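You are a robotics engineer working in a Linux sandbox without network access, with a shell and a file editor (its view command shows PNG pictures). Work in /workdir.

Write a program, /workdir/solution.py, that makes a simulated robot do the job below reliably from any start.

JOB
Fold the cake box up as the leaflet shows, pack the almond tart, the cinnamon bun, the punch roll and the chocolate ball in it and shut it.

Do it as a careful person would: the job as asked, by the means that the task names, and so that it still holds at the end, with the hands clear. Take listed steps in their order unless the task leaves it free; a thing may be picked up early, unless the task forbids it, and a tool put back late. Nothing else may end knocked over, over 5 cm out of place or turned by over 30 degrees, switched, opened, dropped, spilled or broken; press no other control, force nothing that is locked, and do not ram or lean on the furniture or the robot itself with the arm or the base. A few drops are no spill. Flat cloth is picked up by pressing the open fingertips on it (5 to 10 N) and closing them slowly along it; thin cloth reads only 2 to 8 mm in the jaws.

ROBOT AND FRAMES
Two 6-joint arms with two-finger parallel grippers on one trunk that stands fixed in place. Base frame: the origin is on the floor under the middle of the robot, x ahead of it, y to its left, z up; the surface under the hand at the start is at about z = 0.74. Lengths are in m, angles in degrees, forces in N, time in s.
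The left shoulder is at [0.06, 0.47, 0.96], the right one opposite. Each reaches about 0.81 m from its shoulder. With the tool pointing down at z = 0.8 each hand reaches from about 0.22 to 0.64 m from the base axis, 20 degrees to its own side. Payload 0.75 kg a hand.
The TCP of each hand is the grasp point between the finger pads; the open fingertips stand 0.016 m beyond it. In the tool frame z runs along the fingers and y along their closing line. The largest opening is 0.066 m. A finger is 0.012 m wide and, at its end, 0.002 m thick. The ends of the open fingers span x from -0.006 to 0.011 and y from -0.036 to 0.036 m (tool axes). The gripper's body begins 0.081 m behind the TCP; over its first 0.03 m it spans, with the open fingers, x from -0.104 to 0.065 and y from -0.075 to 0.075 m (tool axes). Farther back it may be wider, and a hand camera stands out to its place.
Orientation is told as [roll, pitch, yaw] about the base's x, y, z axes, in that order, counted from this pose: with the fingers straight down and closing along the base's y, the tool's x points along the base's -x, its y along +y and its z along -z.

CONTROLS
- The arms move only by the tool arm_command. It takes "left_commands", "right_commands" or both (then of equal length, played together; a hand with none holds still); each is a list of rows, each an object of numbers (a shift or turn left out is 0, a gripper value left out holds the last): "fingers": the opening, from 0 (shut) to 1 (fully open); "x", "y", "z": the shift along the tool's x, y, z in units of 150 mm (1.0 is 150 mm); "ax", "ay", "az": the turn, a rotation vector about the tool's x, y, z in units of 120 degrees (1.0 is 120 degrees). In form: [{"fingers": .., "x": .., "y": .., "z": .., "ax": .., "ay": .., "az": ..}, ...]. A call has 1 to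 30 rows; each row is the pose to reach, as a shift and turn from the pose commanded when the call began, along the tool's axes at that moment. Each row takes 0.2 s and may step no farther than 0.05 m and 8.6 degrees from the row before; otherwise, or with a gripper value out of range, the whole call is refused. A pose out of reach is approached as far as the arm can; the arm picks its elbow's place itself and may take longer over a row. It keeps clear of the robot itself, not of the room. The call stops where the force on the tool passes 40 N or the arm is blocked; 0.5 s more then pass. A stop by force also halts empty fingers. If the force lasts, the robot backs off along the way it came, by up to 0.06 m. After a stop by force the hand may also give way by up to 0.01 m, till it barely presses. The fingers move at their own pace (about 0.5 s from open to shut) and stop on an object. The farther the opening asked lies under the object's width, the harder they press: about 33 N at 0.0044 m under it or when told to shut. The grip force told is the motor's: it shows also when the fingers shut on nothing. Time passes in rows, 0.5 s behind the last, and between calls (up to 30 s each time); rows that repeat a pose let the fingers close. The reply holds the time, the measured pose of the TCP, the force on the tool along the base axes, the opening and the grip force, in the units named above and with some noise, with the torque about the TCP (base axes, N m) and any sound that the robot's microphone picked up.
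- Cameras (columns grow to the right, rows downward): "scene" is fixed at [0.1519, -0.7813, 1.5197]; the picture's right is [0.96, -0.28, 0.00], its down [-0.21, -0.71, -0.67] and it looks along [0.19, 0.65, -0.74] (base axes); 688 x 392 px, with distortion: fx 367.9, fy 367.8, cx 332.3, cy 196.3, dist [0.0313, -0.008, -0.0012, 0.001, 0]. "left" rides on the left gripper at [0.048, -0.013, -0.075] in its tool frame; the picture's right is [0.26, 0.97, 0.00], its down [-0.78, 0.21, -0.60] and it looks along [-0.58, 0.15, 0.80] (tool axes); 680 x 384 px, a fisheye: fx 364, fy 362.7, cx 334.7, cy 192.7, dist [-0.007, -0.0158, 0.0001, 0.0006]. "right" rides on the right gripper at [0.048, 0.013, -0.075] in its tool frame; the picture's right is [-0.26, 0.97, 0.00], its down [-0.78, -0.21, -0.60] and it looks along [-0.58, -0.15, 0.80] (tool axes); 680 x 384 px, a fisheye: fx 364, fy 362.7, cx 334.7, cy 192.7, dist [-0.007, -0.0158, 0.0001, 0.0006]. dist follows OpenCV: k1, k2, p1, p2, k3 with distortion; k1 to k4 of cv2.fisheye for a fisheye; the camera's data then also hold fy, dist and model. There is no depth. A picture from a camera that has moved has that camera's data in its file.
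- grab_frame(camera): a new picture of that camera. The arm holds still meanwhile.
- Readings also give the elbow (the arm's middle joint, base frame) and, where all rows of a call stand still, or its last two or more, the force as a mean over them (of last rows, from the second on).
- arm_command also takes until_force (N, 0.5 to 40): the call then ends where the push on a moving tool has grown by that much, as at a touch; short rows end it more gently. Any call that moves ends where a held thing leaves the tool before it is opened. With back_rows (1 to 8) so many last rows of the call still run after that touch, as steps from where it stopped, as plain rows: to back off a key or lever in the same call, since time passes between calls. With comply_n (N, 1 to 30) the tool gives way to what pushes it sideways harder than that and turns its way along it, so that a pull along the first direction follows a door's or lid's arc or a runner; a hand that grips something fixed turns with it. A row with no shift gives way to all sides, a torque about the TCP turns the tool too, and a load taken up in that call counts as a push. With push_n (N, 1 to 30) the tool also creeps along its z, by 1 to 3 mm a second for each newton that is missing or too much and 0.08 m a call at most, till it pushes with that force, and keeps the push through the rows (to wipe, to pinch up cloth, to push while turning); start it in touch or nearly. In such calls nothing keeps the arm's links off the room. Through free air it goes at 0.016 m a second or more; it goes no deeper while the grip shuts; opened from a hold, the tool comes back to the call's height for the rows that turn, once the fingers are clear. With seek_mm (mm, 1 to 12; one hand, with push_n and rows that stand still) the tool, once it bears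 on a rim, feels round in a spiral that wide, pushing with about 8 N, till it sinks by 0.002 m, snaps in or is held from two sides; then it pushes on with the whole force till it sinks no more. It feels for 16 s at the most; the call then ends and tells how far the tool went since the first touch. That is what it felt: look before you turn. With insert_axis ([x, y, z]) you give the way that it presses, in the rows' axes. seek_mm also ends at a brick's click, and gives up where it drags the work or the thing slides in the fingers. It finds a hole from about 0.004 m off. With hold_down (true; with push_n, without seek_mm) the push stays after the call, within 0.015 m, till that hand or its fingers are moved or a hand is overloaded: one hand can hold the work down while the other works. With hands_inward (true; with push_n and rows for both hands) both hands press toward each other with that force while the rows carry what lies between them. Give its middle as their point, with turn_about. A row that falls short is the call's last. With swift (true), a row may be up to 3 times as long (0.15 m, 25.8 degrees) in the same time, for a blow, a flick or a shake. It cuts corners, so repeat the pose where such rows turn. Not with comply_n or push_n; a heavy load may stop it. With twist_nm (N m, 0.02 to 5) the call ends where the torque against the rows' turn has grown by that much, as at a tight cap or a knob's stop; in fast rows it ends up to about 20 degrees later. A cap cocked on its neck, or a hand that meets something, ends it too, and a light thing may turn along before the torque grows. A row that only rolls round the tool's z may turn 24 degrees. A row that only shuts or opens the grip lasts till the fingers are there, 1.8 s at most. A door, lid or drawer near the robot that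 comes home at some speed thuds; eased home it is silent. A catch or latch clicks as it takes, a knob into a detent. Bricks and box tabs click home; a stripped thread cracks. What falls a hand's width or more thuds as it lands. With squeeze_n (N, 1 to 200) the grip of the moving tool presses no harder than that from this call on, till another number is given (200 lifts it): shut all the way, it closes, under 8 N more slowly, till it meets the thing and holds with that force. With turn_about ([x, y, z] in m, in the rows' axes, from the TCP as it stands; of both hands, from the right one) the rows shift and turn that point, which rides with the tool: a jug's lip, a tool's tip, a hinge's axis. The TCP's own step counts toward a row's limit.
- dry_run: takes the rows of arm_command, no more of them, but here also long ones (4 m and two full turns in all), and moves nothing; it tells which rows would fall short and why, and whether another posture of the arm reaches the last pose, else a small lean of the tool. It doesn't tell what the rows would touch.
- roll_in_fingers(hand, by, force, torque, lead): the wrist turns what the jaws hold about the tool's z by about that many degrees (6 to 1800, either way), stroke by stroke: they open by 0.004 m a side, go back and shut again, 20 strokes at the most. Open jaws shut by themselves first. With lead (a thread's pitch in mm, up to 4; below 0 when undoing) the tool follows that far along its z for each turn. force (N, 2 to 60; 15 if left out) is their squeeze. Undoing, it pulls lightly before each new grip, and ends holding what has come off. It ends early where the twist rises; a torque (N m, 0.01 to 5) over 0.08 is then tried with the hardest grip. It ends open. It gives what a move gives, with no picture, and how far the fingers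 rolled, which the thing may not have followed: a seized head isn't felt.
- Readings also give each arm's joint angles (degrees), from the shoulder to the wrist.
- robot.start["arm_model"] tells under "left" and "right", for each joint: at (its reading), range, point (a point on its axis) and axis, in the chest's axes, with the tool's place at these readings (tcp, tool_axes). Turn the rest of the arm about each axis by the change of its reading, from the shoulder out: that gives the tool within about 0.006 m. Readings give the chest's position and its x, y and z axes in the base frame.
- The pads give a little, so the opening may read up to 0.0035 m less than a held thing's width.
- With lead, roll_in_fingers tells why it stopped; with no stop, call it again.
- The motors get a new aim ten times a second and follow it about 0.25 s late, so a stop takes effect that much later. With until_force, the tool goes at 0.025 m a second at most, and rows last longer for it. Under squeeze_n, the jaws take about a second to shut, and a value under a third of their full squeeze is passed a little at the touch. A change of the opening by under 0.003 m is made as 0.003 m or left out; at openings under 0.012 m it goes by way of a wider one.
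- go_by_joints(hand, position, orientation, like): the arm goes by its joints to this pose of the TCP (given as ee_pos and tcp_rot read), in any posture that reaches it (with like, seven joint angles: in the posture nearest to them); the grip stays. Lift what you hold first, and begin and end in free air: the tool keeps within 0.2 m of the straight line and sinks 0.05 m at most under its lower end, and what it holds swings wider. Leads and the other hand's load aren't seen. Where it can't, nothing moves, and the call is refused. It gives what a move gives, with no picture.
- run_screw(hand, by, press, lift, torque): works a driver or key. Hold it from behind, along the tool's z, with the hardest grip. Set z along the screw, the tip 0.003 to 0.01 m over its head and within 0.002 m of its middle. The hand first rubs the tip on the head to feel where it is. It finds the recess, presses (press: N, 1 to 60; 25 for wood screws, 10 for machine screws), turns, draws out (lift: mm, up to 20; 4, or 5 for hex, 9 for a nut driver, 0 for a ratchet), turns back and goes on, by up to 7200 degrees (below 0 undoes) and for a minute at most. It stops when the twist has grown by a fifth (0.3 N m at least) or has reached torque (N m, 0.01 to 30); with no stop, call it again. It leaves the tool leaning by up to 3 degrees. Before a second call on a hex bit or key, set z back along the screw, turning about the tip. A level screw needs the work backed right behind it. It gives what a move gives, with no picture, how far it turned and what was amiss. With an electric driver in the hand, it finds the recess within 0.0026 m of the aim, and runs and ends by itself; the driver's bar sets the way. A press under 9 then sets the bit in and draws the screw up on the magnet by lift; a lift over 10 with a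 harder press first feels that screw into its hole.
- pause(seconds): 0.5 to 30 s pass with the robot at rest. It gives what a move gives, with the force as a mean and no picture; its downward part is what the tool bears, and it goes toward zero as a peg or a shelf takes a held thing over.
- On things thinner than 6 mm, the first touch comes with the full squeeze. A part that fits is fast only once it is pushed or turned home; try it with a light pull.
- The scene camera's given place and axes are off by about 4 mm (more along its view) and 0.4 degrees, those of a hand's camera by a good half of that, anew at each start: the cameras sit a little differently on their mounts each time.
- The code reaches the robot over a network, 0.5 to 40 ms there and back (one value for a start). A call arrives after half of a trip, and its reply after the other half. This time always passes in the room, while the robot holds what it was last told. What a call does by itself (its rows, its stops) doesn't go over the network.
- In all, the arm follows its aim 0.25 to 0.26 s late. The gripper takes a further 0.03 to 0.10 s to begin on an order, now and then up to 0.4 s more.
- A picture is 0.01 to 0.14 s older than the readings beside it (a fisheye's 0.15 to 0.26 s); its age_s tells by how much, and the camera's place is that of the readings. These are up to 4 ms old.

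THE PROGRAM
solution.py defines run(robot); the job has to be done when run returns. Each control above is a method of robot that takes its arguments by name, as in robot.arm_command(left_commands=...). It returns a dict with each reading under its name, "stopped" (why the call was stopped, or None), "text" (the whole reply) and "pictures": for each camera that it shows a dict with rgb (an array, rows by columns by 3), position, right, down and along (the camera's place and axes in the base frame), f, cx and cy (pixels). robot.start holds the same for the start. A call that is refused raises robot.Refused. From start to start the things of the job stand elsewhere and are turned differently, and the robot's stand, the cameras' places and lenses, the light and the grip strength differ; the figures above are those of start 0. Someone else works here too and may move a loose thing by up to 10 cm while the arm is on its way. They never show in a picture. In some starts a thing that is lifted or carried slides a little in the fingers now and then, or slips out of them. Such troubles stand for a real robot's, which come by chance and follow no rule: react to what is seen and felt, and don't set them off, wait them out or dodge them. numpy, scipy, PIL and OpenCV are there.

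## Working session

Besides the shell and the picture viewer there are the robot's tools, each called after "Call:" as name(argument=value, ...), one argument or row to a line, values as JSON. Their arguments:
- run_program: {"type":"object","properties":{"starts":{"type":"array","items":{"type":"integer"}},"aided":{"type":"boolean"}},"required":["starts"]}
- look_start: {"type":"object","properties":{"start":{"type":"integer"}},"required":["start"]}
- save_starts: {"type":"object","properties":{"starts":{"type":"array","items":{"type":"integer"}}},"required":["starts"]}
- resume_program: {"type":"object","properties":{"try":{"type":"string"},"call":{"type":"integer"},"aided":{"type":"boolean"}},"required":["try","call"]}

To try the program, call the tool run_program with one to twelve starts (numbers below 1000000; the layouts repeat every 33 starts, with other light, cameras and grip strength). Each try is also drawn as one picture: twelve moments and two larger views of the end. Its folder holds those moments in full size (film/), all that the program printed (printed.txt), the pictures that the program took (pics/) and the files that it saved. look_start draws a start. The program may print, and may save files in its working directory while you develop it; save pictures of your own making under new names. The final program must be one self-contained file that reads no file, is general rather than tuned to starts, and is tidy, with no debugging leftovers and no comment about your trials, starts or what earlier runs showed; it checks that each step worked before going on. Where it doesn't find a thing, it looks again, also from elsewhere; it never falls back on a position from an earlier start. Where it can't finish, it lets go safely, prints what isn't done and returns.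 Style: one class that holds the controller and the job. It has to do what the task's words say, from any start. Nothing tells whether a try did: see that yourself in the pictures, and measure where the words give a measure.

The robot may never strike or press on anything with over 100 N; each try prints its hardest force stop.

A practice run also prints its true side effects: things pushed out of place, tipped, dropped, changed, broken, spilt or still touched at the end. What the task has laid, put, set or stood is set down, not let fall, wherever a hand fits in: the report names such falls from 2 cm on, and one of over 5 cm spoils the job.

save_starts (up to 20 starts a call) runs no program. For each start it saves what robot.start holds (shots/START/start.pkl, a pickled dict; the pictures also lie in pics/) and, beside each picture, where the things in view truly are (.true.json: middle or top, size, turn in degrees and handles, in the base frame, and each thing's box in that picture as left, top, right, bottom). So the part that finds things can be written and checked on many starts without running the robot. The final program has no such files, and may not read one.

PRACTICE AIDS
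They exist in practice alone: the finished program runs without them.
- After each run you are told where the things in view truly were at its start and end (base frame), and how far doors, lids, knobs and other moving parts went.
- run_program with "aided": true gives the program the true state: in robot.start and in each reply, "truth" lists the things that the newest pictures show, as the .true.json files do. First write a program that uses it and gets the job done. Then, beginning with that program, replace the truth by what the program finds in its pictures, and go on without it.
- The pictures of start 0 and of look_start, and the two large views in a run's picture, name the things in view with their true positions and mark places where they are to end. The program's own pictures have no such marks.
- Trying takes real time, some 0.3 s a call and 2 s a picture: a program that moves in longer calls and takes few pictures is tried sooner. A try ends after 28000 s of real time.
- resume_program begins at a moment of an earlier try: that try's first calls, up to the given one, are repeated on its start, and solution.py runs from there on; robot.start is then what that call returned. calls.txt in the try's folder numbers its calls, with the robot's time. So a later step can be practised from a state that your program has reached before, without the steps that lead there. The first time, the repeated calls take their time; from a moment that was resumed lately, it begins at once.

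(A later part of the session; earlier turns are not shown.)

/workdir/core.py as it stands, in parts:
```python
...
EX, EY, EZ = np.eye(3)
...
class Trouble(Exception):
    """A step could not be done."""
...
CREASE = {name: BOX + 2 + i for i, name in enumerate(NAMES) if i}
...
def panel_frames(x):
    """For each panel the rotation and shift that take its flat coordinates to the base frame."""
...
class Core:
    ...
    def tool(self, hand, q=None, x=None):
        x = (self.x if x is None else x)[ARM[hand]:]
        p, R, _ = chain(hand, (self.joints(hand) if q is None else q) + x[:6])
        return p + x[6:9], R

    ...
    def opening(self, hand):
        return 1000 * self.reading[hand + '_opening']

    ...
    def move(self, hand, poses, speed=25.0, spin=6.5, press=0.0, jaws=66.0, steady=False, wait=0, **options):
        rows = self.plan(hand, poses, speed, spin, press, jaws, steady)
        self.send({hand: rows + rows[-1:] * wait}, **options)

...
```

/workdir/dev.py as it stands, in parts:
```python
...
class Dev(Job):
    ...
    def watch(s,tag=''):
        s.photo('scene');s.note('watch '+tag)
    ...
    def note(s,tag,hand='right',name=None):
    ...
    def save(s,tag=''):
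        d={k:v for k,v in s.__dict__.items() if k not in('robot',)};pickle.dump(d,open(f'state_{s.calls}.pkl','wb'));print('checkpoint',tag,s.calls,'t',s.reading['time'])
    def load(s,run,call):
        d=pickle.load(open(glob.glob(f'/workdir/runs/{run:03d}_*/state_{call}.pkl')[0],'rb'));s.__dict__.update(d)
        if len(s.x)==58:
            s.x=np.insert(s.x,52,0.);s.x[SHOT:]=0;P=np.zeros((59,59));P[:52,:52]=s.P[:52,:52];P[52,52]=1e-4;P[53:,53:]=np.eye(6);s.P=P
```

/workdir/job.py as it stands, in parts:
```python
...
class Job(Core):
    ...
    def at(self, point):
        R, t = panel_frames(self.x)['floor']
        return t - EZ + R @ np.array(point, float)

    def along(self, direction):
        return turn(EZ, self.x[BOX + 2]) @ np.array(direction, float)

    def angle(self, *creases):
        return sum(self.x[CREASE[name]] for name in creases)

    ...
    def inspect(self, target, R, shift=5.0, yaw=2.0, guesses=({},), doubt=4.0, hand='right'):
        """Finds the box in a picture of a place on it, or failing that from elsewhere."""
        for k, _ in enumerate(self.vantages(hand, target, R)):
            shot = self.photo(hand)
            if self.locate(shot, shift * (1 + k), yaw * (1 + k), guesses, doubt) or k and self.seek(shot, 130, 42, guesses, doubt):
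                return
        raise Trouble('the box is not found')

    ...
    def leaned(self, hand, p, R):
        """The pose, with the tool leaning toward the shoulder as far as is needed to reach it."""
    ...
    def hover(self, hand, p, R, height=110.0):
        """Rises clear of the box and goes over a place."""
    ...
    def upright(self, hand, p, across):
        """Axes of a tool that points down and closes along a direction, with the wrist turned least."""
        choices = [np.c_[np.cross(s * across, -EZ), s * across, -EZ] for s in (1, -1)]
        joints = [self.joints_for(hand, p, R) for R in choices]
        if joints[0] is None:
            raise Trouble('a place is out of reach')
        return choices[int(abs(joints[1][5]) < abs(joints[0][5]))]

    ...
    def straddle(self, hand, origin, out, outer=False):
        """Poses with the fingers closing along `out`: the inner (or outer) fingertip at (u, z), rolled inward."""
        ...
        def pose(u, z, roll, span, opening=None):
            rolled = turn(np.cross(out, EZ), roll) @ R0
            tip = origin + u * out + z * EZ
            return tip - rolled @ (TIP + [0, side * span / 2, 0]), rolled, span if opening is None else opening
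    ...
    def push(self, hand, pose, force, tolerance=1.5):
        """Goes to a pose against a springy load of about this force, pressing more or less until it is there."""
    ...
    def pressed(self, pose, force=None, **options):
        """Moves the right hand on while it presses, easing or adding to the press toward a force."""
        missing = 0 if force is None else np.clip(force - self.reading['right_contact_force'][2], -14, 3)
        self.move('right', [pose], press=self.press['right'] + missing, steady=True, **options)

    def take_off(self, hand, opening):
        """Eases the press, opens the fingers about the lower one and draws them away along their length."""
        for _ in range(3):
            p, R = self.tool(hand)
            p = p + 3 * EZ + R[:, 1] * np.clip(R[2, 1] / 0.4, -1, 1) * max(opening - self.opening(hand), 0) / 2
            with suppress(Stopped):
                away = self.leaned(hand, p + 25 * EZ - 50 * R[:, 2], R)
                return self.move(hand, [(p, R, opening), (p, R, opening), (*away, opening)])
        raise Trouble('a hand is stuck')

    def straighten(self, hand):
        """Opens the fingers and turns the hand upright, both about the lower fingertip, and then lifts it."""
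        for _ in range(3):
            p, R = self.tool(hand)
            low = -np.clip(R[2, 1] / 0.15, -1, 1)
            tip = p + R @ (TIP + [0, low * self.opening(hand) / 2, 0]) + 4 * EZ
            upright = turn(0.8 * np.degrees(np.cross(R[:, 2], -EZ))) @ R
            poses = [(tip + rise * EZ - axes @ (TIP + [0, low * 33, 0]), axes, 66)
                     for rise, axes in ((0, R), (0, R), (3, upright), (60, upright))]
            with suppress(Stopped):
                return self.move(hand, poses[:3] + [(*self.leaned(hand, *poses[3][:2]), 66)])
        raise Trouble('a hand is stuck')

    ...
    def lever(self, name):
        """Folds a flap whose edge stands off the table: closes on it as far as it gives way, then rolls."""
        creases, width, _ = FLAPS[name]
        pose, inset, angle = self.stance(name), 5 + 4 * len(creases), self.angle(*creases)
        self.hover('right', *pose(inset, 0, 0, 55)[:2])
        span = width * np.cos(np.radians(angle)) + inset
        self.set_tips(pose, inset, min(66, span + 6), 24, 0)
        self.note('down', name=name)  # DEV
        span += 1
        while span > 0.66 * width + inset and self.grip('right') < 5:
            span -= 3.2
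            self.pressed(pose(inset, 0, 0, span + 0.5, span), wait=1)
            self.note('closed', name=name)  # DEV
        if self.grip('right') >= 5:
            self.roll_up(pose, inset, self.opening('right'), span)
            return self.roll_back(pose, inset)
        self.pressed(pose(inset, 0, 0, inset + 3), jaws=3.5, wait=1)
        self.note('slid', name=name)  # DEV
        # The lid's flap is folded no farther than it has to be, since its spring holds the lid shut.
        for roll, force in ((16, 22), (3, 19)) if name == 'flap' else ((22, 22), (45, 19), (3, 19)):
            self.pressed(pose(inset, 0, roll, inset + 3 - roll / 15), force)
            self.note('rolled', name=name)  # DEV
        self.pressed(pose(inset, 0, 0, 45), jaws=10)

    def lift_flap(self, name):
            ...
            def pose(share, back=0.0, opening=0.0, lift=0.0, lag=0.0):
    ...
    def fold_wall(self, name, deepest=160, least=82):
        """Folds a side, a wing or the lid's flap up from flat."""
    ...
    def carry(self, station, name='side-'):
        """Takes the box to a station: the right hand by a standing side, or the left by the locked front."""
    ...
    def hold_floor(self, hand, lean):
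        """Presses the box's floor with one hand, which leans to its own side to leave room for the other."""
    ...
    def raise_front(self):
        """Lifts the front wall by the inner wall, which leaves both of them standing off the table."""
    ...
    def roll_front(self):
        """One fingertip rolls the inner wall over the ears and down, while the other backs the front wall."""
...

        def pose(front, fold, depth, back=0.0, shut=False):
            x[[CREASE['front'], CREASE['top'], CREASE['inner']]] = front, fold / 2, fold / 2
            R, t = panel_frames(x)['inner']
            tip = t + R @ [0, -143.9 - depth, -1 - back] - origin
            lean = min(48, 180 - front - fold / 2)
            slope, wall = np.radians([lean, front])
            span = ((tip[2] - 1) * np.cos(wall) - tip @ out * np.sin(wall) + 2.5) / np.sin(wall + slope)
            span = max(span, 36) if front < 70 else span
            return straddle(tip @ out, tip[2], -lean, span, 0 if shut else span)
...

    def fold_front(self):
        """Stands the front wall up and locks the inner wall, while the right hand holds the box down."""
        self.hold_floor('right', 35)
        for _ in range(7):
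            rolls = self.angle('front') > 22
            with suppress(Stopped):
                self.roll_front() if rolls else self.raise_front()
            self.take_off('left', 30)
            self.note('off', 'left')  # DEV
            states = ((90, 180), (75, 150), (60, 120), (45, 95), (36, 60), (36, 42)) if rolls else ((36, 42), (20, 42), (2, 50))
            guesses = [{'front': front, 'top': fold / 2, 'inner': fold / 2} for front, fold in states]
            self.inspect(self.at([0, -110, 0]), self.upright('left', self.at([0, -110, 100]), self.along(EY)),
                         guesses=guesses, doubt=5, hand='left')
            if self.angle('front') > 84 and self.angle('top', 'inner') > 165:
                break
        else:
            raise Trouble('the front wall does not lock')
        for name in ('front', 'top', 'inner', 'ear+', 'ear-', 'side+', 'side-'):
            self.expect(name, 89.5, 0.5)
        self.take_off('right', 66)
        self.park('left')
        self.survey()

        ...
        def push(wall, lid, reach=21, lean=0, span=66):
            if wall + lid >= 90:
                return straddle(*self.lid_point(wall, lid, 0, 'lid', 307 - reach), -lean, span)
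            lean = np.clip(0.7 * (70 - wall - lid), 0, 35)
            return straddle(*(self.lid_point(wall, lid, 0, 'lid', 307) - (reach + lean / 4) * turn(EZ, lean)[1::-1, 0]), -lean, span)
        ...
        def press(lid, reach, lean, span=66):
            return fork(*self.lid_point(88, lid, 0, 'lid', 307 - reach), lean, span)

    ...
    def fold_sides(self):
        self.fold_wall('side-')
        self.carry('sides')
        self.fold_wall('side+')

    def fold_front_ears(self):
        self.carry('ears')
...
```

```bash
cd /workdir && cp job.py job_v9.py && cp core.py core_v9.py && python3 - <<'E'
import re
s=open('job.py').read()
old=s[s.index("        def pose(front, fold, depth, back=0.0, shut=False):"):s.index("    def fold_front(self):")]
new='''        def pose(front, top, inner, depth, lean=48, back=0.0, shut=False):
            x[[CREASE['front'], CREASE['top'], CREASE['inner']]] = front, top, inner
            R, t = panel_frames(x)['inner']
            tip = t + R @ [0, -143.9 - depth, -1 - back] - origin
            slope, wall = np.radians([lean, front])
            span = ((tip[2] - 1) * np.cos(wall) - tip @ out * np.sin(wall) + 2) / np.sin(wall + slope)
            span = max(span, 36) if front < 70 else span
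            return straddle(tip @ out, tip[2], -lean, span, 0 if shut else span)
        start, clicks = [self.angle(name) for name in ('front', 'top', 'inner')], self.clicks
        self.hover('left', *pose(*start, 21, back=25)[:2], 130)
        self.move('left', [pose(*start, 21, back=25)])
        # Halfway the pad lies flat on the wall's top and breaks the outer crease, so that both creases share the fold.
        for *angles, depth, lean, force in ((*start, 21, 48, 0), (60, 30, 30, 21, 48, 0), (80, 33, 33, 21, 48, 0), (88, 40, 36, 19, 48, 3),
                                            (89, 55, 45, 17, 48, 4), (90, 80, 48, 16, 48, 8), (90, 95, 40, 16, 48, 20),
                                            (90, 90, 50, 16, 34, 4), (90, 90, 65, 17, 18, 3), (90, 90, 78, 18, 8, 2), (90, 90, 88, 19, 1, 2)):
            self.push('left', pose(*np.maximum(angles, start), depth, lean), force)
            self.note(f'sleeve {angles} press {self.press["left"]:.0f}', 'left')  # DEV
        self.move('left', [pose(90, 90, 90, 19, 0, shut=True)], wait=2, press=4, squeeze_n=18)
        self.note('shut', 'left')  # DEV
        for depth, force in ((20, 12), (21, 20), (22, 25), (24, 28)):
            if self.clicks < clicks + 2:
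                self.move('left', [pose(90, 90, 90, depth, 0, shut=True)], wait=1, press=force)
                self.note('down', 'left')  # DEV

'''
s=s.replace(old,new)
old=s[s.index("    def take_off(self, hand, opening):"):s.index("    def straighten")]
new='''    def take_off(self, hand, opening):
        """Eases the press, opens the fingers about the lower one and draws them away along their length."""
        for _ in range(3):
            p, R = self.tool(hand)
            eased = [(p, R, None)] if self.press[hand] > 5 else []
            p = p + 3 * EZ + R[:, 1] * np.clip(R[2, 1] / 0.4, -1, 1) * max(opening - self.opening(hand), 0) / 2
            with suppress(Stopped):
                away = self.leaned(hand, p + 25 * EZ - 50 * R[:, 2], R)
                return self.move(hand, [*eased, (p, R, opening), (p, R, opening), (*away, opening)])
        raise Trouble('a hand is stuck')

'''
s=s.replace(old,new)
s=s.replace("""        self.fold_wall('side-')
        self.carry('sides')
        self.fold_wall('side+')""","""        self.fold_wall('side+')
        self.carry('sides', 'side+')
        self.fold_wall('side-')""")
open('job.py','w').write(s)
E
cat > solution.py <<'E'
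import sys;sys.path.insert(0,'/workdir')
from dev import *
def run(robot):
    s=Dev(robot);s.load(64,467)
    s.lift_flap('inner');s.carry('front');s.save()
    s.hold_floor('right',35);s.raise_front();s.take_off('left',30)
    s.inspect(s.at([0,-110,0]),s.upright('left',s.at([0,-110,100]),s.along(EY)),guesses=[{'front':36,'top':21,'inner':21}],doubt=5,hand='left');s.save()
    s.roll_front();s.take_off('left',30);s.watch()
E
ls runs/064_*/state_*
```

```text
runs/064_start10/state_241.pkl
runs/064_start10/state_493.pkl
runs/064_start10/state_534.pkl
runs/064_start29/state_140.pkl
runs/064_start32/state_177.pkl
runs/064_start32/state_428.pkl
runs/064_start32/state_467.pkl
```

Call:
resume_program(
  try="064_start32",
  call=467,
  aided=true,
)

```text
start 32: the program ran to its end; ended at 748 s after 146 calls; force stops 1, the hardest at 40 N; side effects: cake box is still touched; picture: runs/065_start32/film.png
truly, at the start (base frame, m): cake box middle [0.39, -0.216, 0.741], turned -164.0 degrees; almond tart middle [0.358, 0.042, 0.752], turned 168.0 degrees; cake box inside top [0.39, -0.217, 0.742], turned -164.0 degrees; cinnamon bun middle [0.464, 0.049, 0.753], turned -25.0 degrees; punch roll middle [0.397, 0.278, 0.752], turned -37.0 degrees; chocolate ball middle [0.435, 0.127, 0.756], turned 173.0 degrees; cake box front wall middle [0.359, -0.107, 0.741], turned to 0.0 degrees (shut 90.0, open 0.0); cake box wall top middle [0.351, -0.08, 0.741], turned to 0.0 degrees (shut 90.0, open 0.0); cake box right front ear middle [0.254, -0.136, 0.741], turned to 0.0 degrees (shut 90.0, open 0.0); cake box inner wall middle [0.343, -0.053, 0.741], turned to 0.0 degrees (shut 90.0, open 0.0); cake box right side middle [0.285, -0.246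, 0.741], turned to -0.0 degrees (shut 90.0, open 0.0); cake box left front ear middle [0.464, -0.076, 0.741], turned to -0.0 degrees (shut 90.0, open 0.0); cake box left side middle [0.495, -0.186, 0.741], turned to -0.0 degrees (shut 90.0, open 0.0); cake box back wall middle [0.421, -0.325, 0.741], turned to -0.0 degrees (shut 90.0, open 0.0); cake box right back ear middle [0.316, -0.354, 0.741], turned to 0.0 degrees (shut 90.0, open 0.0); cake box left back ear middle [0.526, -0.294, 0.741], turned to 0.0 degrees (shut 90.0, open 0.0)
truly, at the end (base frame, m): cake box middle [0.333, -0.127, 0.741], turned -179.0 degrees; almond tart middle [0.347, 0.202, 0.752], turned 168.0 degrees; cake box inside top [0.333, -0.128, 0.742], turned -179.0 degrees; cinnamon bun middle [0.466, 0.202, 0.753], turned -24.0 degrees; punch roll middle [0.397, 0.278, 0.752], turned -37.0 degrees; chocolate ball middle [0.551, 0.217, 0.756], turned 174.0 degrees; cake box inner wall middle [0.331, -0.03, 0.798], turned to 73.2 degrees (shut 90.0, open 0.0); cake box back wall middle [0.336, -0.24, 0.741], turned to -0.0 degrees (shut 90.0, open 0.0); cake box wall top middle [0.33, -0.007, 0.784], turned to 29.6 degrees (shut 90.0, open 0.0); cake box right side middle [0.249, -0.129, 0.767], turned to 88.3 degrees (shut 90.0, open 0.0); cake box left side middle [0.417, -0.125, 0.767], turned to 88.3 degrees (shut 90.0, open 0.0); cake box front wall middle [0.331, -0.024, 0.762], turned to 51.7 degrees (shut 90.0, open 0.0); cake box left front ear middle [0.386, -0.039, 0.768], turned to 86.6 degrees (shut 90.0, open 0.0); cake box right front ear middle [0.276, -0.042, 0.768], turned to 86.6 degrees (shut 90.0, open 0.0); cake box left back ear middle [0.427, -0.236, 0.767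], turned to -14.1 degrees (shut 90.0, open 0.0); cake box right back ear middle [0.241, -0.24, 0.766], turned to -23.1 degrees (shut 90.0, open 0.0)
truly, parts that move: cake box front wall turns from 90 (shut) to 0 (open) degrees: 0 at the start, -0.1 to 90.5 on the way, 51.7 at the end; cake box wall top turns from 90 (shut) to 0 (open) degrees: 0 at the start, 0 to 55.3 on the way, 29.6 at the end; cake box right front ear turns from 90 (shut) to 0 (open) degrees: 0 at the start, -53 to 157.9 on the way, 86.6 at the end; cake box inner wall turns from 90 (shut) to 0 (open) degrees: 0 at the start, -0.1 to 125.4 on the way, 73.2 at the end; cake box right side turns from 90 (shut) to 0 (open) degrees: -0 at the start, -0 to 160.8 on the way, 88.3 at the end; cake box left front ear turns from 90 (shut) to 0 (open) degrees: -0 at the start, -31.3 to 156.5 on the way, 86.6 at the end; cake box left side turns from 90 (shut) to 0 (open) degrees: -0 at the start, -0 to 155.1 on the way, 88.3 at the end; cake box back wall turns from 90 (shut) to 0 (open) degrees: -0 at the start, -0.3 to 1.8 on the way, -0 at the end
```

```bash
cd /workdir && sed 's/ heel.*//; s/| box \[[^]]*\]//' runs/065_start32/log.txt | tail -30 | cut -c1-220
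```

```text
[548] inner rolled: in (-19.0, 3.7) out (-3.6, 9.7) op 16.5 g 6.0 F -0,24 | -0.0 42.0 71.9
[549] inner rolled: in (-17.1, 3.7) out (-8.2, 12.4) op 12.5 g 0.0 F -1,22 | -0.0 52.9 79.9
[550] inner rolled: in (-15.4, 3.5) out (0.4, 4.5) op 15.8 g 0.0 F -1,11 | -0.0 32.9 53.0
[556] see right 0.90 box [ 362.1 -238.6  181.3] err [ 4.7 -3.8 -0.4] {'top': (34, 26), 'inner': (35, 43)} [86.80000000000001, 84.8, 86.8, 84.8, 102.80000000000001, 122.79999999999998, 166.8]
[561] pinched: tips [-92.8   2.6  36.5] [-93.5   2.6  36.4] op 0.7 g 33.3 F [-4. -1.  1.]  0 top 26 inner 43 side+ 82 side- 82 ear+ 81 ear- 80
[562] carried: tips [-93.7   2.5  37.3] [-94.4   2.5  37.2] op 0.7 g 33.0 F [7. 6. 5.]  0 top 26 inner 43 side+ 82 side- 82 ear+ 81 ear- 80
[567] see right 0.98 box [ 336.9 -137.4  180. ] err [ 4.5 -2.6 -0.3] {} 
checkpoint  567 t 687.0
[575] pinched: tips [  -3.9 -151.    33.1] [  -3.9 -150.3   33.3] op 0.7 g 32.4 F [-4.  5.  1.]  0 top 28 inner 42 side+ 82 side- 82 ear+ 81 ear- 80
[576] raised: tips [ -5.7 -94.8  89. ] [ -5.7 -94.1  89. ] op 0.7 g 32.6 F [  9. -17.   0.]  0 front 76 top 14 inner 3 side+ 82 side- 81 ear+ 87 ear- 87
[582] see left 1.00 box [ 339.6 -137.5  179.9] err [ 6.  -3.7 -0.5] {'front': (34, 35), 'top': (22, 21), 'inner': (22, 21)} 
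checkpoint  582 t 707.1
[585] sleeve [np.float64(34.35380921460847), np.float64(21.517550298072422), np.float64(21.938122122000156)] press 0: tips [  -6.9 -158.    28.4] [  -6.9 -133.9   55.2] op 36.0 g 0.1 F [ 5. -6.  3.]  0 front 35 top 23 in
[586] sleeve [60, 30, 30] press 0: tips [  -7.9 -125.2   42.1] [  -7.8 -101.1   68.9] op 36.0 g 0.0 F [ 5. -8.  3.]  0 front 59 top 30 inner 33 side+ 82 side- 81 ear+ 84 ear- 83
[587] sleeve [80, 33, 33] press 0: tips [ -8.3 -95.4  46.5] [ -8.4 -75.3  68.8] op 30.0 g 0.8 F [ 5. -8.  4.]  0 front 76 top 34 inner 40 side+ 82 side- 81 ear+ 87 ear- 87
[588] sleeve [88, 40, 36] press 3: tips [ -8.5 -88.1  37.5] [ -8.8 -65.6  62.6] op 33.7 g 0.7 F [ 4. -6.  6.]  0 front 84 top 38 inner 47 side+ 82 side- 82 ear+ 89 ear- 92
[592] sleeve [89, 55, 45] press 9: tips [ -8.9 -86.6  28. ] [ -8.5 -63.9  52.9] op 33.7 g 2.0 F [ 3. -5.  5.]  0 front 88 top 44 inner 64 side+ 85 side- 85 ear+ 89 ear- 89
[594] sleeve [90, 80, 48] press 10: tips [ -9.1 -84.7  23.7] [ -8.8 -65.5  45. ] op 28.7 g 2.1 F [ 2. -2.  8.]  0 front 89 top 45 inner 87 side+ 86 side- 86 ear+ 90 ear- 90
[595] STOP stopped in row 3 (left hand): the held thing left the tool; the commanded pose is now the measured one: tips [ -8.8 -84.8  21.4] [ -8.7 -66.   42.3] op 28.1 g 4.6 F [-1.  1.  1.]  0 front 89 top 49 inner 93 si
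[596] sleeve [90, 95, 40] press 20: tips [ -8.9 -85.5  20.9] [ -8.6 -66.2  42.2] op 28.7 g 7.6 F [-2.  6. 12.]  0 front 89 top 50 inner 93 side+ 87 side- 87 ear+ 89 ear- 89
[600] sleeve [90, 90, 50] press -1: tips [ -9.  -84.9  28.1] [ -8.7 -67.8  39.5] op 20.5 g 3.0 F [ 1. -3.  2.]  0 front 89 top 49 inner 98 side+ 87 side- 87 ear+ 90 ear- 90
[604] sleeve [90, 90, 65] press -3: tips [ -8.1 -85.3  32.3] [ -7.9 -69.3  37.4] op 16.8 g 1.9 F [ 6. -9.  1.]  0 front 89 top 44 inner 109 side+ 88 side- 88 ear+ 90 ear- 90
[605] sleeve [90, 90, 78] press 2: tips [ -6.9 -84.6  33.6] [ -6.8 -72.9  35.3] op 11.9 g 0.9 F [  7. -12.   3.]  0 front 90 top 48 inner 117 side+ 88 side- 88 ear+ 90 ear- 90
[606] sleeve [90, 90, 88] press 2: tips [ -7.4 -83.9  33.3] [ -7.2 -75.   33.4] op 8.9 g 0.5 F [  6. -14.   2.]  0 front 90 top 50 inner 122 side+ 88 side- 88 ear+ 90 ear- 90
[607] shut: tips [ -6.9 -83.5  33.2] [ -6.9 -78.2  33.2] op 5.3 g 17.4 F [ 3. -7.  4.]  0 front 90 top 54 inner 125 side+ 88 side- 88 ear+ 90 ear- 90
[608] down: tips [ -7.  -83.5  33.2] [ -6.9 -78.2  33.2] op 5.3 g 17.3 F [-1.  0. 10.]  0 front 90 top 54 inner 125 side+ 88 side- 88 ear+ 90 ear- 90
[609] down: tips [ -7.  -83.5  33.1] [ -6.9 -78.2  33.1] op 5.3 g 17.6 F [-0.  1. 16.]  0 front 90 top 55 inner 125 side+ 88 side- 88 ear+ 90 ear- 90
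[610] down: tips [ -7.  -83.5  32.8] [ -6.9 -78.2  32.8] op 5.3 g 17.5 F [ 4. -9. 20.]  0 front 90 top 55 inner 124 side+ 88 side- 88 ear+ 90 ear- 90
[611] down: tips [ -7.1 -83.9  29.3] [ -7.  -78.3  29.3] op 5.6 g 18.8 F [ 3. -8. 22.]  0 front 90 top 55 inner 124 side+ 88 side- 88 ear+ 90 ear- 90
[613] watch : tips [-37.8  33.1   7.6] [27.9 31.3  7.1] op 65.7 g 0.1 F [ 1.  0. -0.]  0 front 52 top 30 inner 73 side+ 88 side- 88 ear+ 87 ear- 87
```

```bash
cd /workdir && tail -2 runs/065_start32/calls.txt && python3 - <<'E'
s=open('job.py').read()
old=s[s.index("        # Halfway the pad lies flat"):s.index("        self.move('left', [pose(90, 90, 90, 19, 0, shut=True)]")]
new='''        # Halfway the fingertip presses close to the wall's top, so that both creases there share the fold.
        for *angles, depth, lean, force in ((*start, 21, 48, 0), (60, 30, 28, 20, 48, 0), (80, 33, 30, 16, 48, 0), (88, 42, 33, 10, 48, 3),
                                            (89, 60, 35, 6, 48, 6), (90, 80, 38, 6, 48, 9), (90, 95, 40, 7, 48, 12),
                                            (90, 90, 50, 12, 36, 4), (90, 90, 63, 17, 20, 3), (90, 90, 78, 18, 8, 2), (90, 90, 88, 19, 1, 2)):
            self.push('left', pose(*np.maximum(angles, start), depth, lean), force)
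            self.note(f'sleeve {np.int32(angles)} press {self.press["left"]:.0f}', 'left')  # DEV
'''
s=s.replace(old,new)
open('job.py','w').write(s)
E
cat > solution.py <<'E'
import sys;sys.path.insert(0,'/workdir')
from dev import *
def run(robot):
    s=Dev(robot);s.load(65,582)
    s.roll_front();s.take_off('left',30);s.watch()
E
```

```text
612 747.6 s arm_command
613 747.6 s grab_frame
```

Call:
resume_program(
  try="065_start32",
  call=582,
  aided=true,
)

```text
start 32: the program ran to its end; ended at 744 s after 29 calls; force stops 1, the hardest at 40 N; side effects: cake box is still touched; picture: runs/066_start32/film.png
truly, at the start (base frame, m): cake box middle [0.39, -0.216, 0.741], turned -164.0 degrees; almond tart middle [0.358, 0.042, 0.752], turned 168.0 degrees; cake box inside top [0.39, -0.217, 0.742], turned -164.0 degrees; cinnamon bun middle [0.464, 0.049, 0.753], turned -25.0 degrees; punch roll middle [0.397, 0.278, 0.752], turned -37.0 degrees; chocolate ball middle [0.435, 0.127, 0.756], turned 173.0 degrees; cake box front wall middle [0.359, -0.107, 0.741], turned to 0.0 degrees (shut 90.0, open 0.0); cake box wall top middle [0.351, -0.08, 0.741], turned to 0.0 degrees (shut 90.0, open 0.0); cake box right front ear middle [0.254, -0.136, 0.741], turned to 0.0 degrees (shut 90.0, open 0.0); cake box inner wall middle [0.343, -0.053, 0.741], turned to 0.0 degrees (shut 90.0, open 0.0); cake box right side middle [0.285, -0.246, 0.741], turned to -0.0 degrees (shut 90.0, open 0.0); cake box left front ear middle [0.464, -0.076, 0.741], turned to -0.0 degrees (shut 90.0, open 0.0); cake box left side middle [0.495, -0.186, 0.741], turned to -0.0 degrees (shut 90.0, open 0.0); cake box back wall middle [0.421,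 -0.325, 0.741], turned to -0.0 degrees (shut 90.0, open 0.0); cake box right back ear middle [0.316, -0.354, 0.741], turned to 0.0 degrees (shut 90.0, open 0.0); cake box left back ear middle [0.526, -0.294, 0.741], turned to 0.0 degrees (shut 90.0, open 0.0)
truly, at the end (base frame, m): cake box middle [0.334, -0.134, 0.741], turned -180.0 degrees; almond tart middle [0.347, 0.202, 0.752], turned 168.0 degrees; cake box inside top [0.334, -0.135, 0.742], turned -180.0 degrees; cinnamon bun middle [0.466, 0.202, 0.753], turned -24.0 degrees; punch roll middle [0.397, 0.278, 0.752], turned -37.0 degrees; chocolate ball middle [0.551, 0.217, 0.756], turned 174.0 degrees; cake box inner wall middle [0.333, -0.037, 0.798], turned to 73.3 degrees (shut 90.0, open 0.0); cake box back wall middle [0.335, -0.247, 0.741], turned to 0.0 degrees (shut 90.0, open 0.0); cake box wall top middle [0.333, -0.014, 0.784], turned to 29.6 degrees (shut 90.0, open 0.0); cake box right side middle [0.25, -0.134, 0.767], turned to 88.2 degrees (shut 90.0, open 0.0); cake box left side middle [0.418, -0.133, 0.767], turned to 88.2 degrees (shut 90.0, open 0.0); cake box front wall middle [0.333, -0.03, 0.761], turned to 51.6 degrees (shut 90.0, open 0.0); cake box left front ear middle [0.388, -0.047, 0.768], turned to 86.6 degrees (shut 90.0, open 0.0); cake box right front ear middle [0.278, -0.048, 0.768], turned to 86.6 degrees (shut 90.0, open 0.0); cake box left back ear middle [0.426, -0.245, 0.767], turned to -14.1 degrees (shut 90.0, open 0.0); cake box right back ear middle [0.24, -0.245, 0.766], turned to -23.1 degrees (shut 90.0, open 0.0)
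truly, parts that move: cake box front wall turns from 90 (shut) to 0 (open) degrees: 0 at the start, -0.1 to 90.9 on the way, 51.6 at the end; cake box wall top turns from 90 (shut) to 0 (open) degrees: 0 at the start, 0 to 55.2 on the way, 29.6 at the end; cake box right front ear turns from 90 (shut) to 0 (open) degrees: 0 at the start, 0 to 94 on the way, 86.6 at the end; cake box inner wall turns from 90 (shut) to 0 (open) degrees: 0 at the start, -0.1 to 125.4 on the way, 73.3 at the end; cake box right side turns from 90 (shut) to 0 (open) degrees: -0 at the start, -0 to 88.2 on the way, 88.2 at the end; cake box left front ear turns from 90 (shut) to 0 (open) degrees: -0 at the start, -0 to 94.1 on the way, 86.6 at the end; cake box left side turns from 90 (shut) to 0 (open) degrees: -0 at the start, -0 to 88.2 on the way, 88.2 at the end; cake box back wall turns from 90 (shut) to 0 (open) degrees: -0 at the start, -0.3 to -0 on the way, 0 at the end
```

```bash
cd /workdir && sed 's/ heel+ -.. heel- -..//; s/| box \[[^]]*\]//' runs/066_start32/log.txt | tail -30 | cut -c1-220
```

```text
[585] sleeve [34 21 21] press 0: tips [  -6.7 -158.4   28.1] [  -6.5 -134.3   54.9] op 36.0 g 0.0 F [ 5. -5.  4.]  0 front 35 top 23 inner 24 side+ 82 side- 81 ear+ 81 ear- 81
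[586] sleeve [60 30 28] press 0: tips [  -7.6 -125.5   41.1] [  -7.6 -101.4   67.9] op 36.0 g 0.0 F [ 4. -7.  3.]  0 front 59 top 30 inner 33 side+ 82 side- 81 ear+ 84 ear- 83
[587] sleeve [80 33 30] press 0: tips [ -7.8 -95.6  49.9] [ -7.8 -80.2  67.1] op 23.1 g 0.4 F [ 5. -8.  4.]  0 front 77 top 32 inner 37 side+ 82 side- 81 ear+ 87 ear- 87
[588] sleeve [88 42 33] press 3: tips [ -8.3 -86.7  46.4] [ -8.3 -73.1  61.7] op 20.5 g 0.8 F [ 4. -7.  6.]  0 front 87 top 34 inner 43 side+ 82 side- 82 ear+ 89 ear- 92
[589] STOP stopped in row 2 (left hand): the held thing left the tool; the commanded pose is now the measured one: tips [ -8.4 -85.   45.7] [ -8.2 -72.7  59.6] op 18.5 g 0.4 F [-1.  1.  0.]  0 front 91 top 37 inner 44 si
[591] sleeve [89 60 35] press 7: tips [ -8.6 -85.2  43.6] [ -8.4 -72.4  57.8] op 19.1 g 1.8 F [ 3. -2.  7.]  0 front 91 top 43 inner 51 side+ 84 side- 84 ear+ 94 ear- 94
[594] STOP stopped in row 2 (left hand): the held thing left the tool; the commanded pose is now the measured one: tips [ -8.5 -84.5  36.3] [ -8.2 -72.6  49.5] op 17.8 g 30.9 F [ 1. -0.  3.]  0 front 89 top 34 inner 104 
[596] sleeve [90 80 38] press 9: tips [ -8.4 -84.5  36.8] [ -8.1 -72.7  49.7] op 17.5 g 31.2 F [ 1. -0.  8.]  0 front 89 top 31 inner 106 side+ 86 side- 86 ear+ 90 ear- 90
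[600] sleeve [90 95 40] press 16: tips [ -8.6 -84.4  37. ] [ -8.3 -72.9  49.8] op 17.2 g 29.7 F [ 0. -2. 14.]  0 front 90 top 24 inner 119 side+ 87 side- 87 ear+ 90 ear- 90
[601] sleeve [90 90 50] press 4: tips [ -7.4 -86.2  32.5] [ -7.3 -70.7  43.7] op 19.1 g 1.5 F [ 3. -5.  2.]  0 front 88 top 41 inner 104 side+ 88 side- 88 ear+ 90 ear- 90
[602] sleeve [90 90 63] press 3: tips [ -6.1 -85.5  32.4] [ -5.9 -70.   38.1] op 16.5 g 1.1 F [ 5. -6.  3.]  0 front 89 top 43 inner 110 side+ 88 side- 88 ear+ 90 ear- 90
[603] sleeve [90 90 78] press 2: tips [ -6.4 -84.7  32.6] [ -6.2 -72.9  34.3] op 11.9 g 0.7 F [  6. -12.   3.]  0 front 90 top 48 inner 118 side+ 88 side- 88 ear+ 90 ear- 90
[604] sleeve [90 90 88] press 2: tips [ -6.6 -83.7  33. ] [ -6.4 -75.4  33.1] op 8.3 g 1.6 F [  8. -13.   3.]  0 front 90 top 48 inner 125 side+ 88 side- 88 ear+ 90 ear- 90
[605] shut: tips [ -5.4 -83.5  32.8] [ -5.3 -78.2  32.8] op 5.3 g 17.4 F [-6. 11.  7.]  0 front 90 top 54 inner 125 side+ 88 side- 88 ear+ 90 ear- 90
[606] down: tips [ -5.3 -83.5  32.8] [ -5.2 -78.2  32.8] op 5.3 g 17.6 F [-6. 10. 12.]  0 front 90 top 54 inner 125 side+ 88 side- 88 ear+ 90 ear- 90
[607] down: tips [ -5.3 -83.6  32.8] [ -5.3 -78.3  32.9] op 5.3 g 17.5 F [-5.  9. 17.]  0 front 90 top 55 inner 125 side+ 88 side- 88 ear+ 90 ear- 90
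[608] down: tips [ -5.3 -83.4  32.8] [ -5.3 -78.1  32.9] op 5.3 g 17.4 F [-3.  5. 20.]  0 front 90 top 55 inner 124 side+ 88 side- 88 ear+ 90 ear- 90
[609] down: tips [ -5.5 -83.5  30.9] [ -5.5 -78.2  31. ] op 5.3 g 18.5 F [-2.  4. 22.]  0 front 90 top 55 inner 124 side+ 88 side- 88 ear+ 90 ear- 90
[611] watch : tips [-36.6  25.5   7.2] [29.1 25.   6.9] op 65.7 g 0.1 F [ 0.  1. -0.]  0 front 52 top 30 inner 73 side+ 88 side- 88 ear+ 87 ear- 87
```

```bash
cd /workdir && python3 - <<'E'
s=open('job.py').read()
old=s[s.index("        # Halfway the fingertip presses"):s.index("        self.move('left', [pose(90, 90, 90, 19, 0, shut=True)]")]
new='''        for *angles, depth, lean, force in ((*start, 21, 48, 0), (60, 40, 20, 20, 48, 0), (80, 45, 21, 19, 48, 0), (88, 52, 24, 18, 48, 3),
                                            (89, 68, 32, 17, 48, 3), (90, 82, 44, 17, 40, 3), (90, 90, 60, 18, 22, 3),
                                            (90, 90, 76, 19, 9, 2), (90, 90, 88, 19, 1, 2)):
            self.push('left', pose(*np.maximum(angles, start), depth, lean), force)
            self.note(f'sleeve {np.int32(angles)} press {self.press["left"]:.0f}', 'left')  # DEV
'''
s=s.replace(old,new)
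s=s.replace("""            self.pressed(pose(inset, 0, roll, inset + 3 - roll / 15), force)
""","""            span = inset + 3 - roll / 15
            # A squeeze carries the narrow strip between two creases up along with the flap.
            self.pressed(pose(inset, 0, roll, *((span - 2, span - 7) if len(creases) > 1 and roll > 10 else (span,))), force)
""")
open('job.py','w').write(s)
E
cat > solution.py <<'E'
import sys;sys.path.insert(0,'/workdir')
from dev import *
def run(robot):
    s=Dev(robot);s.load(64,467)
    s.lift_flap('inner');s.carry('front');s.save()
    s.hold_floor('right',35);s.raise_front();s.take_off('left',30)
    s.inspect(s.at([0,-110,0]),s.upright('left',s.at([0,-110,100]),s.along(EY)),guesses=[{'front':36,'top':t,'inner':15} for t in (25,45)],doubt=5,hand='left');s.save()
    s.roll_front();s.take_off('left',30);s.watch()
E
```

```text
(no output)
```

Call:
resume_program(
  try="064_start32",
  call=467,
  aided=true,
)

```text
start 32: the program ran to its end; ended at 747 s after 143 calls; force stops 0; side effects: cake box is still touched; picture: runs/067_start32/film.png
truly, at the start (base frame, m): cake box middle [0.39, -0.216, 0.741], turned -164.0 degrees; almond tart middle [0.358, 0.042, 0.752], turned 168.0 degrees; cake box inside top [0.39, -0.217, 0.742], turned -164.0 degrees; cinnamon bun middle [0.464, 0.049, 0.753], turned -25.0 degrees; punch roll middle [0.397, 0.278, 0.752], turned -37.0 degrees; chocolate ball middle [0.435, 0.127, 0.756], turned 173.0 degrees; cake box front wall middle [0.359, -0.107, 0.741], turned to 0.0 degrees (shut 90.0, open 0.0); cake box wall top middle [0.351, -0.08, 0.741], turned to 0.0 degrees (shut 90.0, open 0.0); cake box right front ear middle [0.254, -0.136, 0.741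], turned to 0.0 degrees (shut 90.0, open 0.0); cake box inner wall middle [0.343, -0.053, 0.741], turned to 0.0 degrees (shut 90.0, open 0.0); cake box right side middle [0.285, -0.246, 0.741], turned to -0.0 degrees (shut 90.0, open 0.0); cake box left front ear middle [0.464, -0.076, 0.741], turned to -0.0 degrees (shut 90.0, open 0.0); cake box left side middle [0.495, -0.186, 0.741], turned to -0.0 degrees (shut 90.0, open 0.0); cake box back wall middle [0.421, -0.325, 0.741], turned to -0.0 degrees (shut 90.0, open 0.0); cake box right back ear middle [0.316, -0.354, 0.741], turned to 0.0 degrees (shut 90.0, open 0.0); cake box left back ear middle [0.526, -0.294, 0.741], turned to 0.0 degrees (shut 90.0, open 0.0)
truly, at the end (base frame, m): cake box middle [0.334, -0.132, 0.741], turned -180.0 degrees; almond tart middle [0.347, 0.202, 0.752], turned 168.0 degrees; cake box inside top [0.334, -0.133, 0.742], turned -180.0 degrees; cinnamon bun middle [0.466, 0.202, 0.753], turned -24.0 degrees; punch roll middle [0.397, 0.278, 0.752], turned -37.0 degrees; chocolate ball middle [0.551, 0.217, 0.756], turned 174.0 degrees; cake box inner wall middle [0.333, -0.034, 0.8], turned to 43.2 degrees (shut 90.0, open 0.0); cake box back wall middle [0.334, -0.245, 0.741], turned to 0.0 degrees (shut 90.0, open 0.0); cake box right side middle [0.25, -0.132, 0.767], turned to 89.3 degrees (shut 90.0, open 0.0); cake box left side middle [0.417, -0.131, 0.767], turned to 89.3 degrees (shut 90.0, open 0.0); cake box wall top middle [0.333, -0.012, 0.784], turned to 52.6 degrees (shut 90.0, open 0.0); cake box front wall middle [0.333, -0.028, 0.761], turned to 50.5 degrees (shut 90.0, open 0.0); cake box left front ear middle [0.388, -0.045, 0.767], turned to 87.3 degrees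 (shut 90.0, open 0.0); cake box right front ear middle [0.279, -0.046, 0.767], turned to 87.3 degrees (shut 90.0, open 0.0); cake box left back ear middle [0.425, -0.243, 0.767], turned to -14.1 degrees (shut 90.0, open 0.0); cake box right back ear middle [0.239, -0.242, 0.767], turned to -23.1 degrees (shut 90.0, open 0.0)
truly, parts that move: cake box front wall turns from 90 (shut) to 0 (open) degrees: 0 at the start, -0.1 to 89.9 on the way, 50.5 at the end; cake box wall top turns from 90 (shut) to 0 (open) degrees: 0 at the start, 0 to 91.5 on the way, 52.6 at the end; cake box right front ear turns from 90 (shut) to 0 (open) degrees: 0 at the start, 0 to 95 on the way, 87.3 at the end; cake box inner wall turns from 90 (shut) to 0 (open) degrees: 0 at the start, -0.1 to 76.6 on the way, 43.2 at the end; cake box right side turns from 90 (shut) to 0 (open) degrees: -0 at the start, -0 to 89.3 on the way, 89.3 at the end; cake box left front ear turns from 90 (shut) to 0 (open) degrees: -0 at the start, -0 to 97.7 on the way, 87.3 at the end; cake box left side turns from 90 (shut) to 0 (open) degrees: -0 at the start, -0 to 89.3 on the way, 89.3 at the end; cake box back wall turns from 90 (shut) to 0 (open) degrees: -0 at the start, -0.1 to -0 on the way, 0 at the end
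```

```bash
cd /workdir && sed 's/ heel+ -.. heel- -..//; s/| box \[[^]]*\]//' runs/067_start32/log.txt | tail -30 | cut -c1-220
```

```text
[549] inner closed: in (-20.7, 3.2) out (29.5, 2.5) op 50.2 g 3.4 F 3,26 | -0.1 6.0 41.0
[550] inner closed: in (-20.4, 3.3) out (26.5, 2.6) op 46.9 g 2.5 F 3,25 | -0.1 7.2 44.2
[551] inner slid: in (-20.4, 3.2) out (-0.9, 3.0) op 19.5 g 12.6 F 4,24 | -0.0 15.3 74.5
[552] inner rolled: in (-13.1, 3.9) out (-3.6, 7.7) op 10.2 g 10.0 F 4,21 | -0.0 48.8 65.3
[553] inner rolled: in (-8.2, 4.0) out (-3.9, 8.2) op 5.9 g 0.1 F 5,20 | -0.0 60.2 68.8
[554] inner rolled: in (-7.5, 3.7) out (7.3, 4.6) op 14.9 g 0.0 F 0,16 | -0.0 36.9 41.1
[560] see right 0.90 box [ 359.6 -240.5  181.6] err [ 4.8 -3.8 -0.3] {'top': (34, 33), 'inner': (35, 37)} [76.4, 76.4, 74.4, 74.4, 118.4, 118.4, 158.39999999999998]
[565] pinched: tips [-92.8   3.6  36.3] [-93.5   3.6  36.2] op 0.7 g 33.5 F [ 1.  1. -0.]  0 top 33 inner 37 side+ 82 side- 82 ear+ 81 ear- 80
[566] carried: tips [-93.4   3.1  35.9] [-94.1   3.1  35.8] op 0.7 g 32.8 F [6. 7. 4.]  0 top 33 inner 37 side+ 82 side- 82 ear+ 81 ear- 80
[571] see right 0.98 box [ 336.6 -135.6  179.9] err [ 4.4 -2.7 -0.1] {} 
checkpoint  571 t 695.4
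[580] pinched: tips [  -4.4 -150.6   33.3] [  -4.4 -149.9   33.5] op 0.7 g 33.3 F [-3.  1.  3.]  0 top 33 inner 37 side+ 82 side- 82 ear+ 81 ear- 80
[581] raised: tips [ -5.5 -93.7  88.8] [ -5.5 -93.1  88.7] op 0.7 g 32.7 F [  8. -18.  -0.]  0 front 76 top 16 side+ 82 side- 81 ear+ 87 ear- 87
[587] see left 0.98 box [ 339.5 -135.4  179.9] err [ 6.3 -3.4 -0.1] {'front': (34, 35), 'top': (27, 25), 'inner': (17, 18)} [164.8, 164.8]
checkpoint  587 t 716.6
[590] sleeve [34 26 17] press 0: tips [  -6.3 -159.7   27.2] [  -6.3 -135.5   54.2] op 36.3 g 0.1 F [ 4. -6.  4.]  0 front 35 top 25 inner 18 side+ 82 side- 81 ear+ 81 ear- 81
[591] sleeve [60 40 20] press 0: tips [  -7.4 -124.4   41.4] [  -7.3 -100.1   68.4] op 36.3 g 0.1 F [ 5. -7.  4.]  0 front 60 top 37 inner 26 side+ 82 side- 81 ear+ 84 ear- 83
[592] sleeve [80 45 21] press 0: tips [ -7.9 -94.6  46.2] [ -7.9 -75.6  67.3] op 28.4 g 0.4 F [ 6. -8.  4.]  0 front 77 top 42 inner 32 side+ 82 side- 81 ear+ 87 ear- 87
[593] sleeve [88 52 24] press 3: tips [ -8.7 -87.8  38.2] [ -8.8 -65.7  62.7] op 33.0 g 0.9 F [ 5. -8.  6.]  0 front 85 top 45 inner 38 side+ 83 side- 82 ear+ 91 ear- 93
[596] sleeve [89 68 32] press 8: tips [ -9.3 -86.   27.7] [ -9.  -64.1  52. ] op 32.7 g 0.7 F [ 1. -2.  6.]  0 front 88 top 59 inner 50 side+ 86 side- 86 ear+ 91 ear- 91
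[597] sleeve [90 82 44] press 3: tips [ -8.1 -86.4  27. ] [ -8.2 -65.5  44.7] op 27.4 g 1.0 F [ 3. -5.  3.]  0 front 88 top 70 inner 60 side+ 88 side- 88 ear+ 89 ear- 89
[598] sleeve [90 90 60] press 3: tips [ -8.1 -85.4  31.9] [ -8.2 -68.5  38.7] op 18.2 g 1.1 F [ 1. -4.  2.]  0 front 88 top 82 inner 67 side+ 89 side- 89 ear+ 90 ear- 90
[599] sleeve [90 90 76] press 2: tips [ -8.4 -84.3  34.2] [ -8.4 -73.9  35.9] op 10.6 g 9.9 F [  6. -11.   3.]  0 front 89 top 92 inner 74 side+ 89 side- 89 ear+ 90 ear- 90
[603] sleeve [90 90 88] press 7: tips [ -8.7 -84.4  35.7] [ -8.7 -73.8  36. ] op 10.6 g 16.2 F [  6. -11.   3.]  0 front 89 top 91 inner 75 side+ 89 side- 89 ear+ 90 ear- 90
[604] shut: tips [ -8.8 -84.5  36. ] [ -8.8 -73.9  36.1] op 10.6 g 16.6 F [  6. -13.   2.]  0 front 89 top 91 inner 75 side+ 89 side- 89 ear+ 90 ear- 90
[605] down: tips [ -8.6 -84.4  36. ] [ -8.6 -73.8  36.1] op 10.6 g 17.3 F [  7. -12.   8.]  0 front 89 top 91 inner 76 side+ 89 side- 89 ear+ 90 ear- 90
[606] down: tips [ -8.7 -84.   36. ] [ -8.6 -73.8  36.1] op 10.2 g 16.3 F [  5. -10.  14.]  0 front 89 top 90 inner 77 side+ 89 side- 89 ear+ 90 ear- 90
[607] down: tips [ -8.6 -84.3  36. ] [ -8.6 -74.1  36.1] op 10.2 g 16.6 F [-5.  5. 18.]  0 front 89 top 90 inner 77 side+ 89 side- 89 ear+ 90 ear- 90
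[608] down: tips [ -8.6 -84.4  35.1] [ -8.6 -73.8  35.3] op 10.6 g 16.9 F [-6.  9. 25.]  0 front 89 top 90 inner 76 side+ 89 side- 89 ear+ 90 ear- 90
[610] watch : tips [-38.   26.    6.7] [27.9 25.5  6.1] op 66.0 g 0.0 F [ 6.  4. 21.]  0 front 50 top 53 inner 43 side+ 89 side- 89 ear+ 87 ear- 87
```

```bash
cd /workdir && python3 - <<'E'
s=open('job.py').read()
old=s[s.index("        for *angles, depth, lean, force in ((*start"):s.index("    def fold_front(self):")]
new='''        # Sliding away from the wall's top, the fingertip folds the outer crease there; sliding back, it lifts the tabs over the floor.
        for *angles, depth, lean, force in ((*start, 21, 48, 0), (60, 35, 25, 19, 48, 0), (80, 38, 28, 15, 48, 0), (88, 42, 34, 11, 48, 3),
                                            (89, 54, 44, 13, 44, 4), (89, 72, 52, 18, 32, 4), (89, 88, 60, 25, 19, 3),
                                            (89, 90, 68, 29, 13, 2), (89, 84, 84, 24, 7, 0), (90, 76, 102, 17, 1, 0)):
            self.push('left', pose(*np.maximum(angles, start), depth, lean), force)
            self.note(f'sleeve {np.int32(angles)} press {self.press["left"]:.0f}', 'left')  # DEV
        for depth, force in ((15, 0), (13, -8), (11, -14)):
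            self.move('left', [pose(90, 90, 90, depth, 0, shut=True)], wait=2, press=force, squeeze_n=18)
            self.note('shut', 'left')  # DEV
            if self.opening('left') < 7:
                break
        for depth, force in ((17, 12), (19, 20), (21, 25), (23, 28)):
            if self.clicks < clicks + 2:
                self.move('left', [pose(90, 90, 90, depth, 0, shut=True)], wait=1, press=force)
                self.note('down', 'left')  # DEV

'''
s=s.replace(old,new).replace("np.sin(wall) + 2) / np.sin(wall + slope)","np.sin(wall) + 2.5) / np.sin(wall + slope)")
open('job.py','w').write(s)
E
cat > solution.py <<'E'
import sys;sys.path.insert(0,'/workdir')
from dev import *
def run(robot):
    s=Dev(robot);s.load(65,582)
    s.roll_front();s.take_off('left',30);s.watch()
E
```

```text
(no output)
```

Call:
resume_program(
  try="065_start32",
  call=582,
  aided=true,
)

```text
start 32: the program ran to its end; ended at 746 s after 32 calls; force stops 0; side effects: none; picture: runs/068_start32/film.png
truly, at the start (base frame, m): cake box middle [0.39, -0.216, 0.741], turned -164.0 degrees; almond tart middle [0.358, 0.042, 0.752], turned 168.0 degrees; cake box inside top [0.39, -0.217, 0.742], turned -164.0 degrees; cinnamon bun middle [0.464, 0.049, 0.753], turned -25.0 degrees; punch roll middle [0.397, 0.278, 0.752], turned -37.0 degrees; chocolate ball middle [0.435, 0.127, 0.756], turned 173.0 degrees; cake box front wall middle [0.359, -0.107, 0.741], turned to 0.0 degrees (shut 90.0, open 0.0); cake box wall top middle [0.351, -0.08, 0.741], turned to 0.0 degrees (shut 90.0, open 0.0); cake box right front ear middle [0.254, -0.136, 0.741], turned to 0.0 degrees (shut 90.0, open 0.0); cake box inner wall middle [0.343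, -0.053, 0.741], turned to 0.0 degrees (shut 90.0, open 0.0); cake box right side middle [0.285, -0.246, 0.741], turned to -0.0 degrees (shut 90.0, open 0.0); cake box left front ear middle [0.464, -0.076, 0.741], turned to -0.0 degrees (shut 90.0, open 0.0); cake box left side middle [0.495, -0.186, 0.741], turned to -0.0 degrees (shut 90.0, open 0.0); cake box back wall middle [0.421, -0.325, 0.741], turned to -0.0 degrees (shut 90.0, open 0.0); cake box right back ear middle [0.316, -0.354, 0.741], turned to 0.0 degrees (shut 90.0, open 0.0); cake box left back ear middle [0.526, -0.294, 0.741], turned to 0.0 degrees (shut 90.0, open 0.0)
truly, at the end (base frame, m): cake box middle [0.334, -0.132, 0.741], turned -180.0 degrees; almond tart middle [0.347, 0.202, 0.752], turned 168.0 degrees; cake box inside top [0.334, -0.133, 0.742], turned -180.0 degrees; cinnamon bun middle [0.466, 0.202, 0.753], turned -24.0 degrees; punch roll middle [0.397, 0.278, 0.752], turned -37.0 degrees; chocolate ball middle [0.551, 0.217, 0.756], turned 174.0 degrees; cake box wall top middle [0.334, -0.047, 0.794], turned to 74.0 degrees (shut 90.0, open 0.0); cake box back wall middle [0.335, -0.245, 0.741], turned to -0.0 degrees (shut 90.0, open 0.0); cake box inner wall middle [0.334, -0.049, 0.769], turned to 105.0 degrees (shut 90.0, open 0.0); cake box front wall middle [0.334, -0.044, 0.767], turned to 89.6 degrees (shut 90.0, open 0.0); cake box right side middle [0.25, -0.132, 0.767], turned to 88.8 degrees (shut 90.0, open 0.0); cake box left side middle [0.418, -0.131, 0.767], turned to 88.8 degrees (shut 90.0, open 0.0); cake box left front ear middle [0.389, -0.046, 0.767], turned to 89.6 degrees (shut 90.0, open 0.0); cake box right front ear middle [0.279, -0.047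, 0.767], turned to 89.6 degrees (shut 90.0, open 0.0); cake box left back ear middle [0.426, -0.243, 0.767], turned to -14.1 degrees (shut 90.0, open 0.0); cake box right back ear middle [0.24, -0.243, 0.766], turned to -23.1 degrees (shut 90.0, open 0.0)
truly, parts that move: cake box front wall turns from 90 (shut) to 0 (open) degrees: 0 at the start, 0 to 90.7 on the way, 89.6 at the end; cake box wall top turns from 90 (shut) to 0 (open) degrees: 0 at the start, 0 to 75.2 on the way, 74 at the end; cake box right front ear turns from 90 (shut) to 0 (open) degrees: 0 at the start, 0 to 93 on the way, 89.6 at the end; cake box inner wall turns from 90 (shut) to 0 (open) degrees: 0 at the start, 0 to 117.8 on the way, 105 at the end; cake box right side turns from 90 (shut) to 0 (open) degrees: -0 at the start, -0 to 88.8 on the way, 88.8 at the end; cake box left front ear turns from 90 (shut) to 0 (open) degrees: -0 at the start, -0 to 96.3 on the way, 89.6 at the end; cake box left side turns from 90 (shut) to 0 (open) degrees: -0 at the start, -0 to 88.8 on the way, 88.8 at the end; cake box back wall turns from 90 (shut) to 0 (open) degrees: -0 at the start, -0 to 0.6 on the way, -0 at the end
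```

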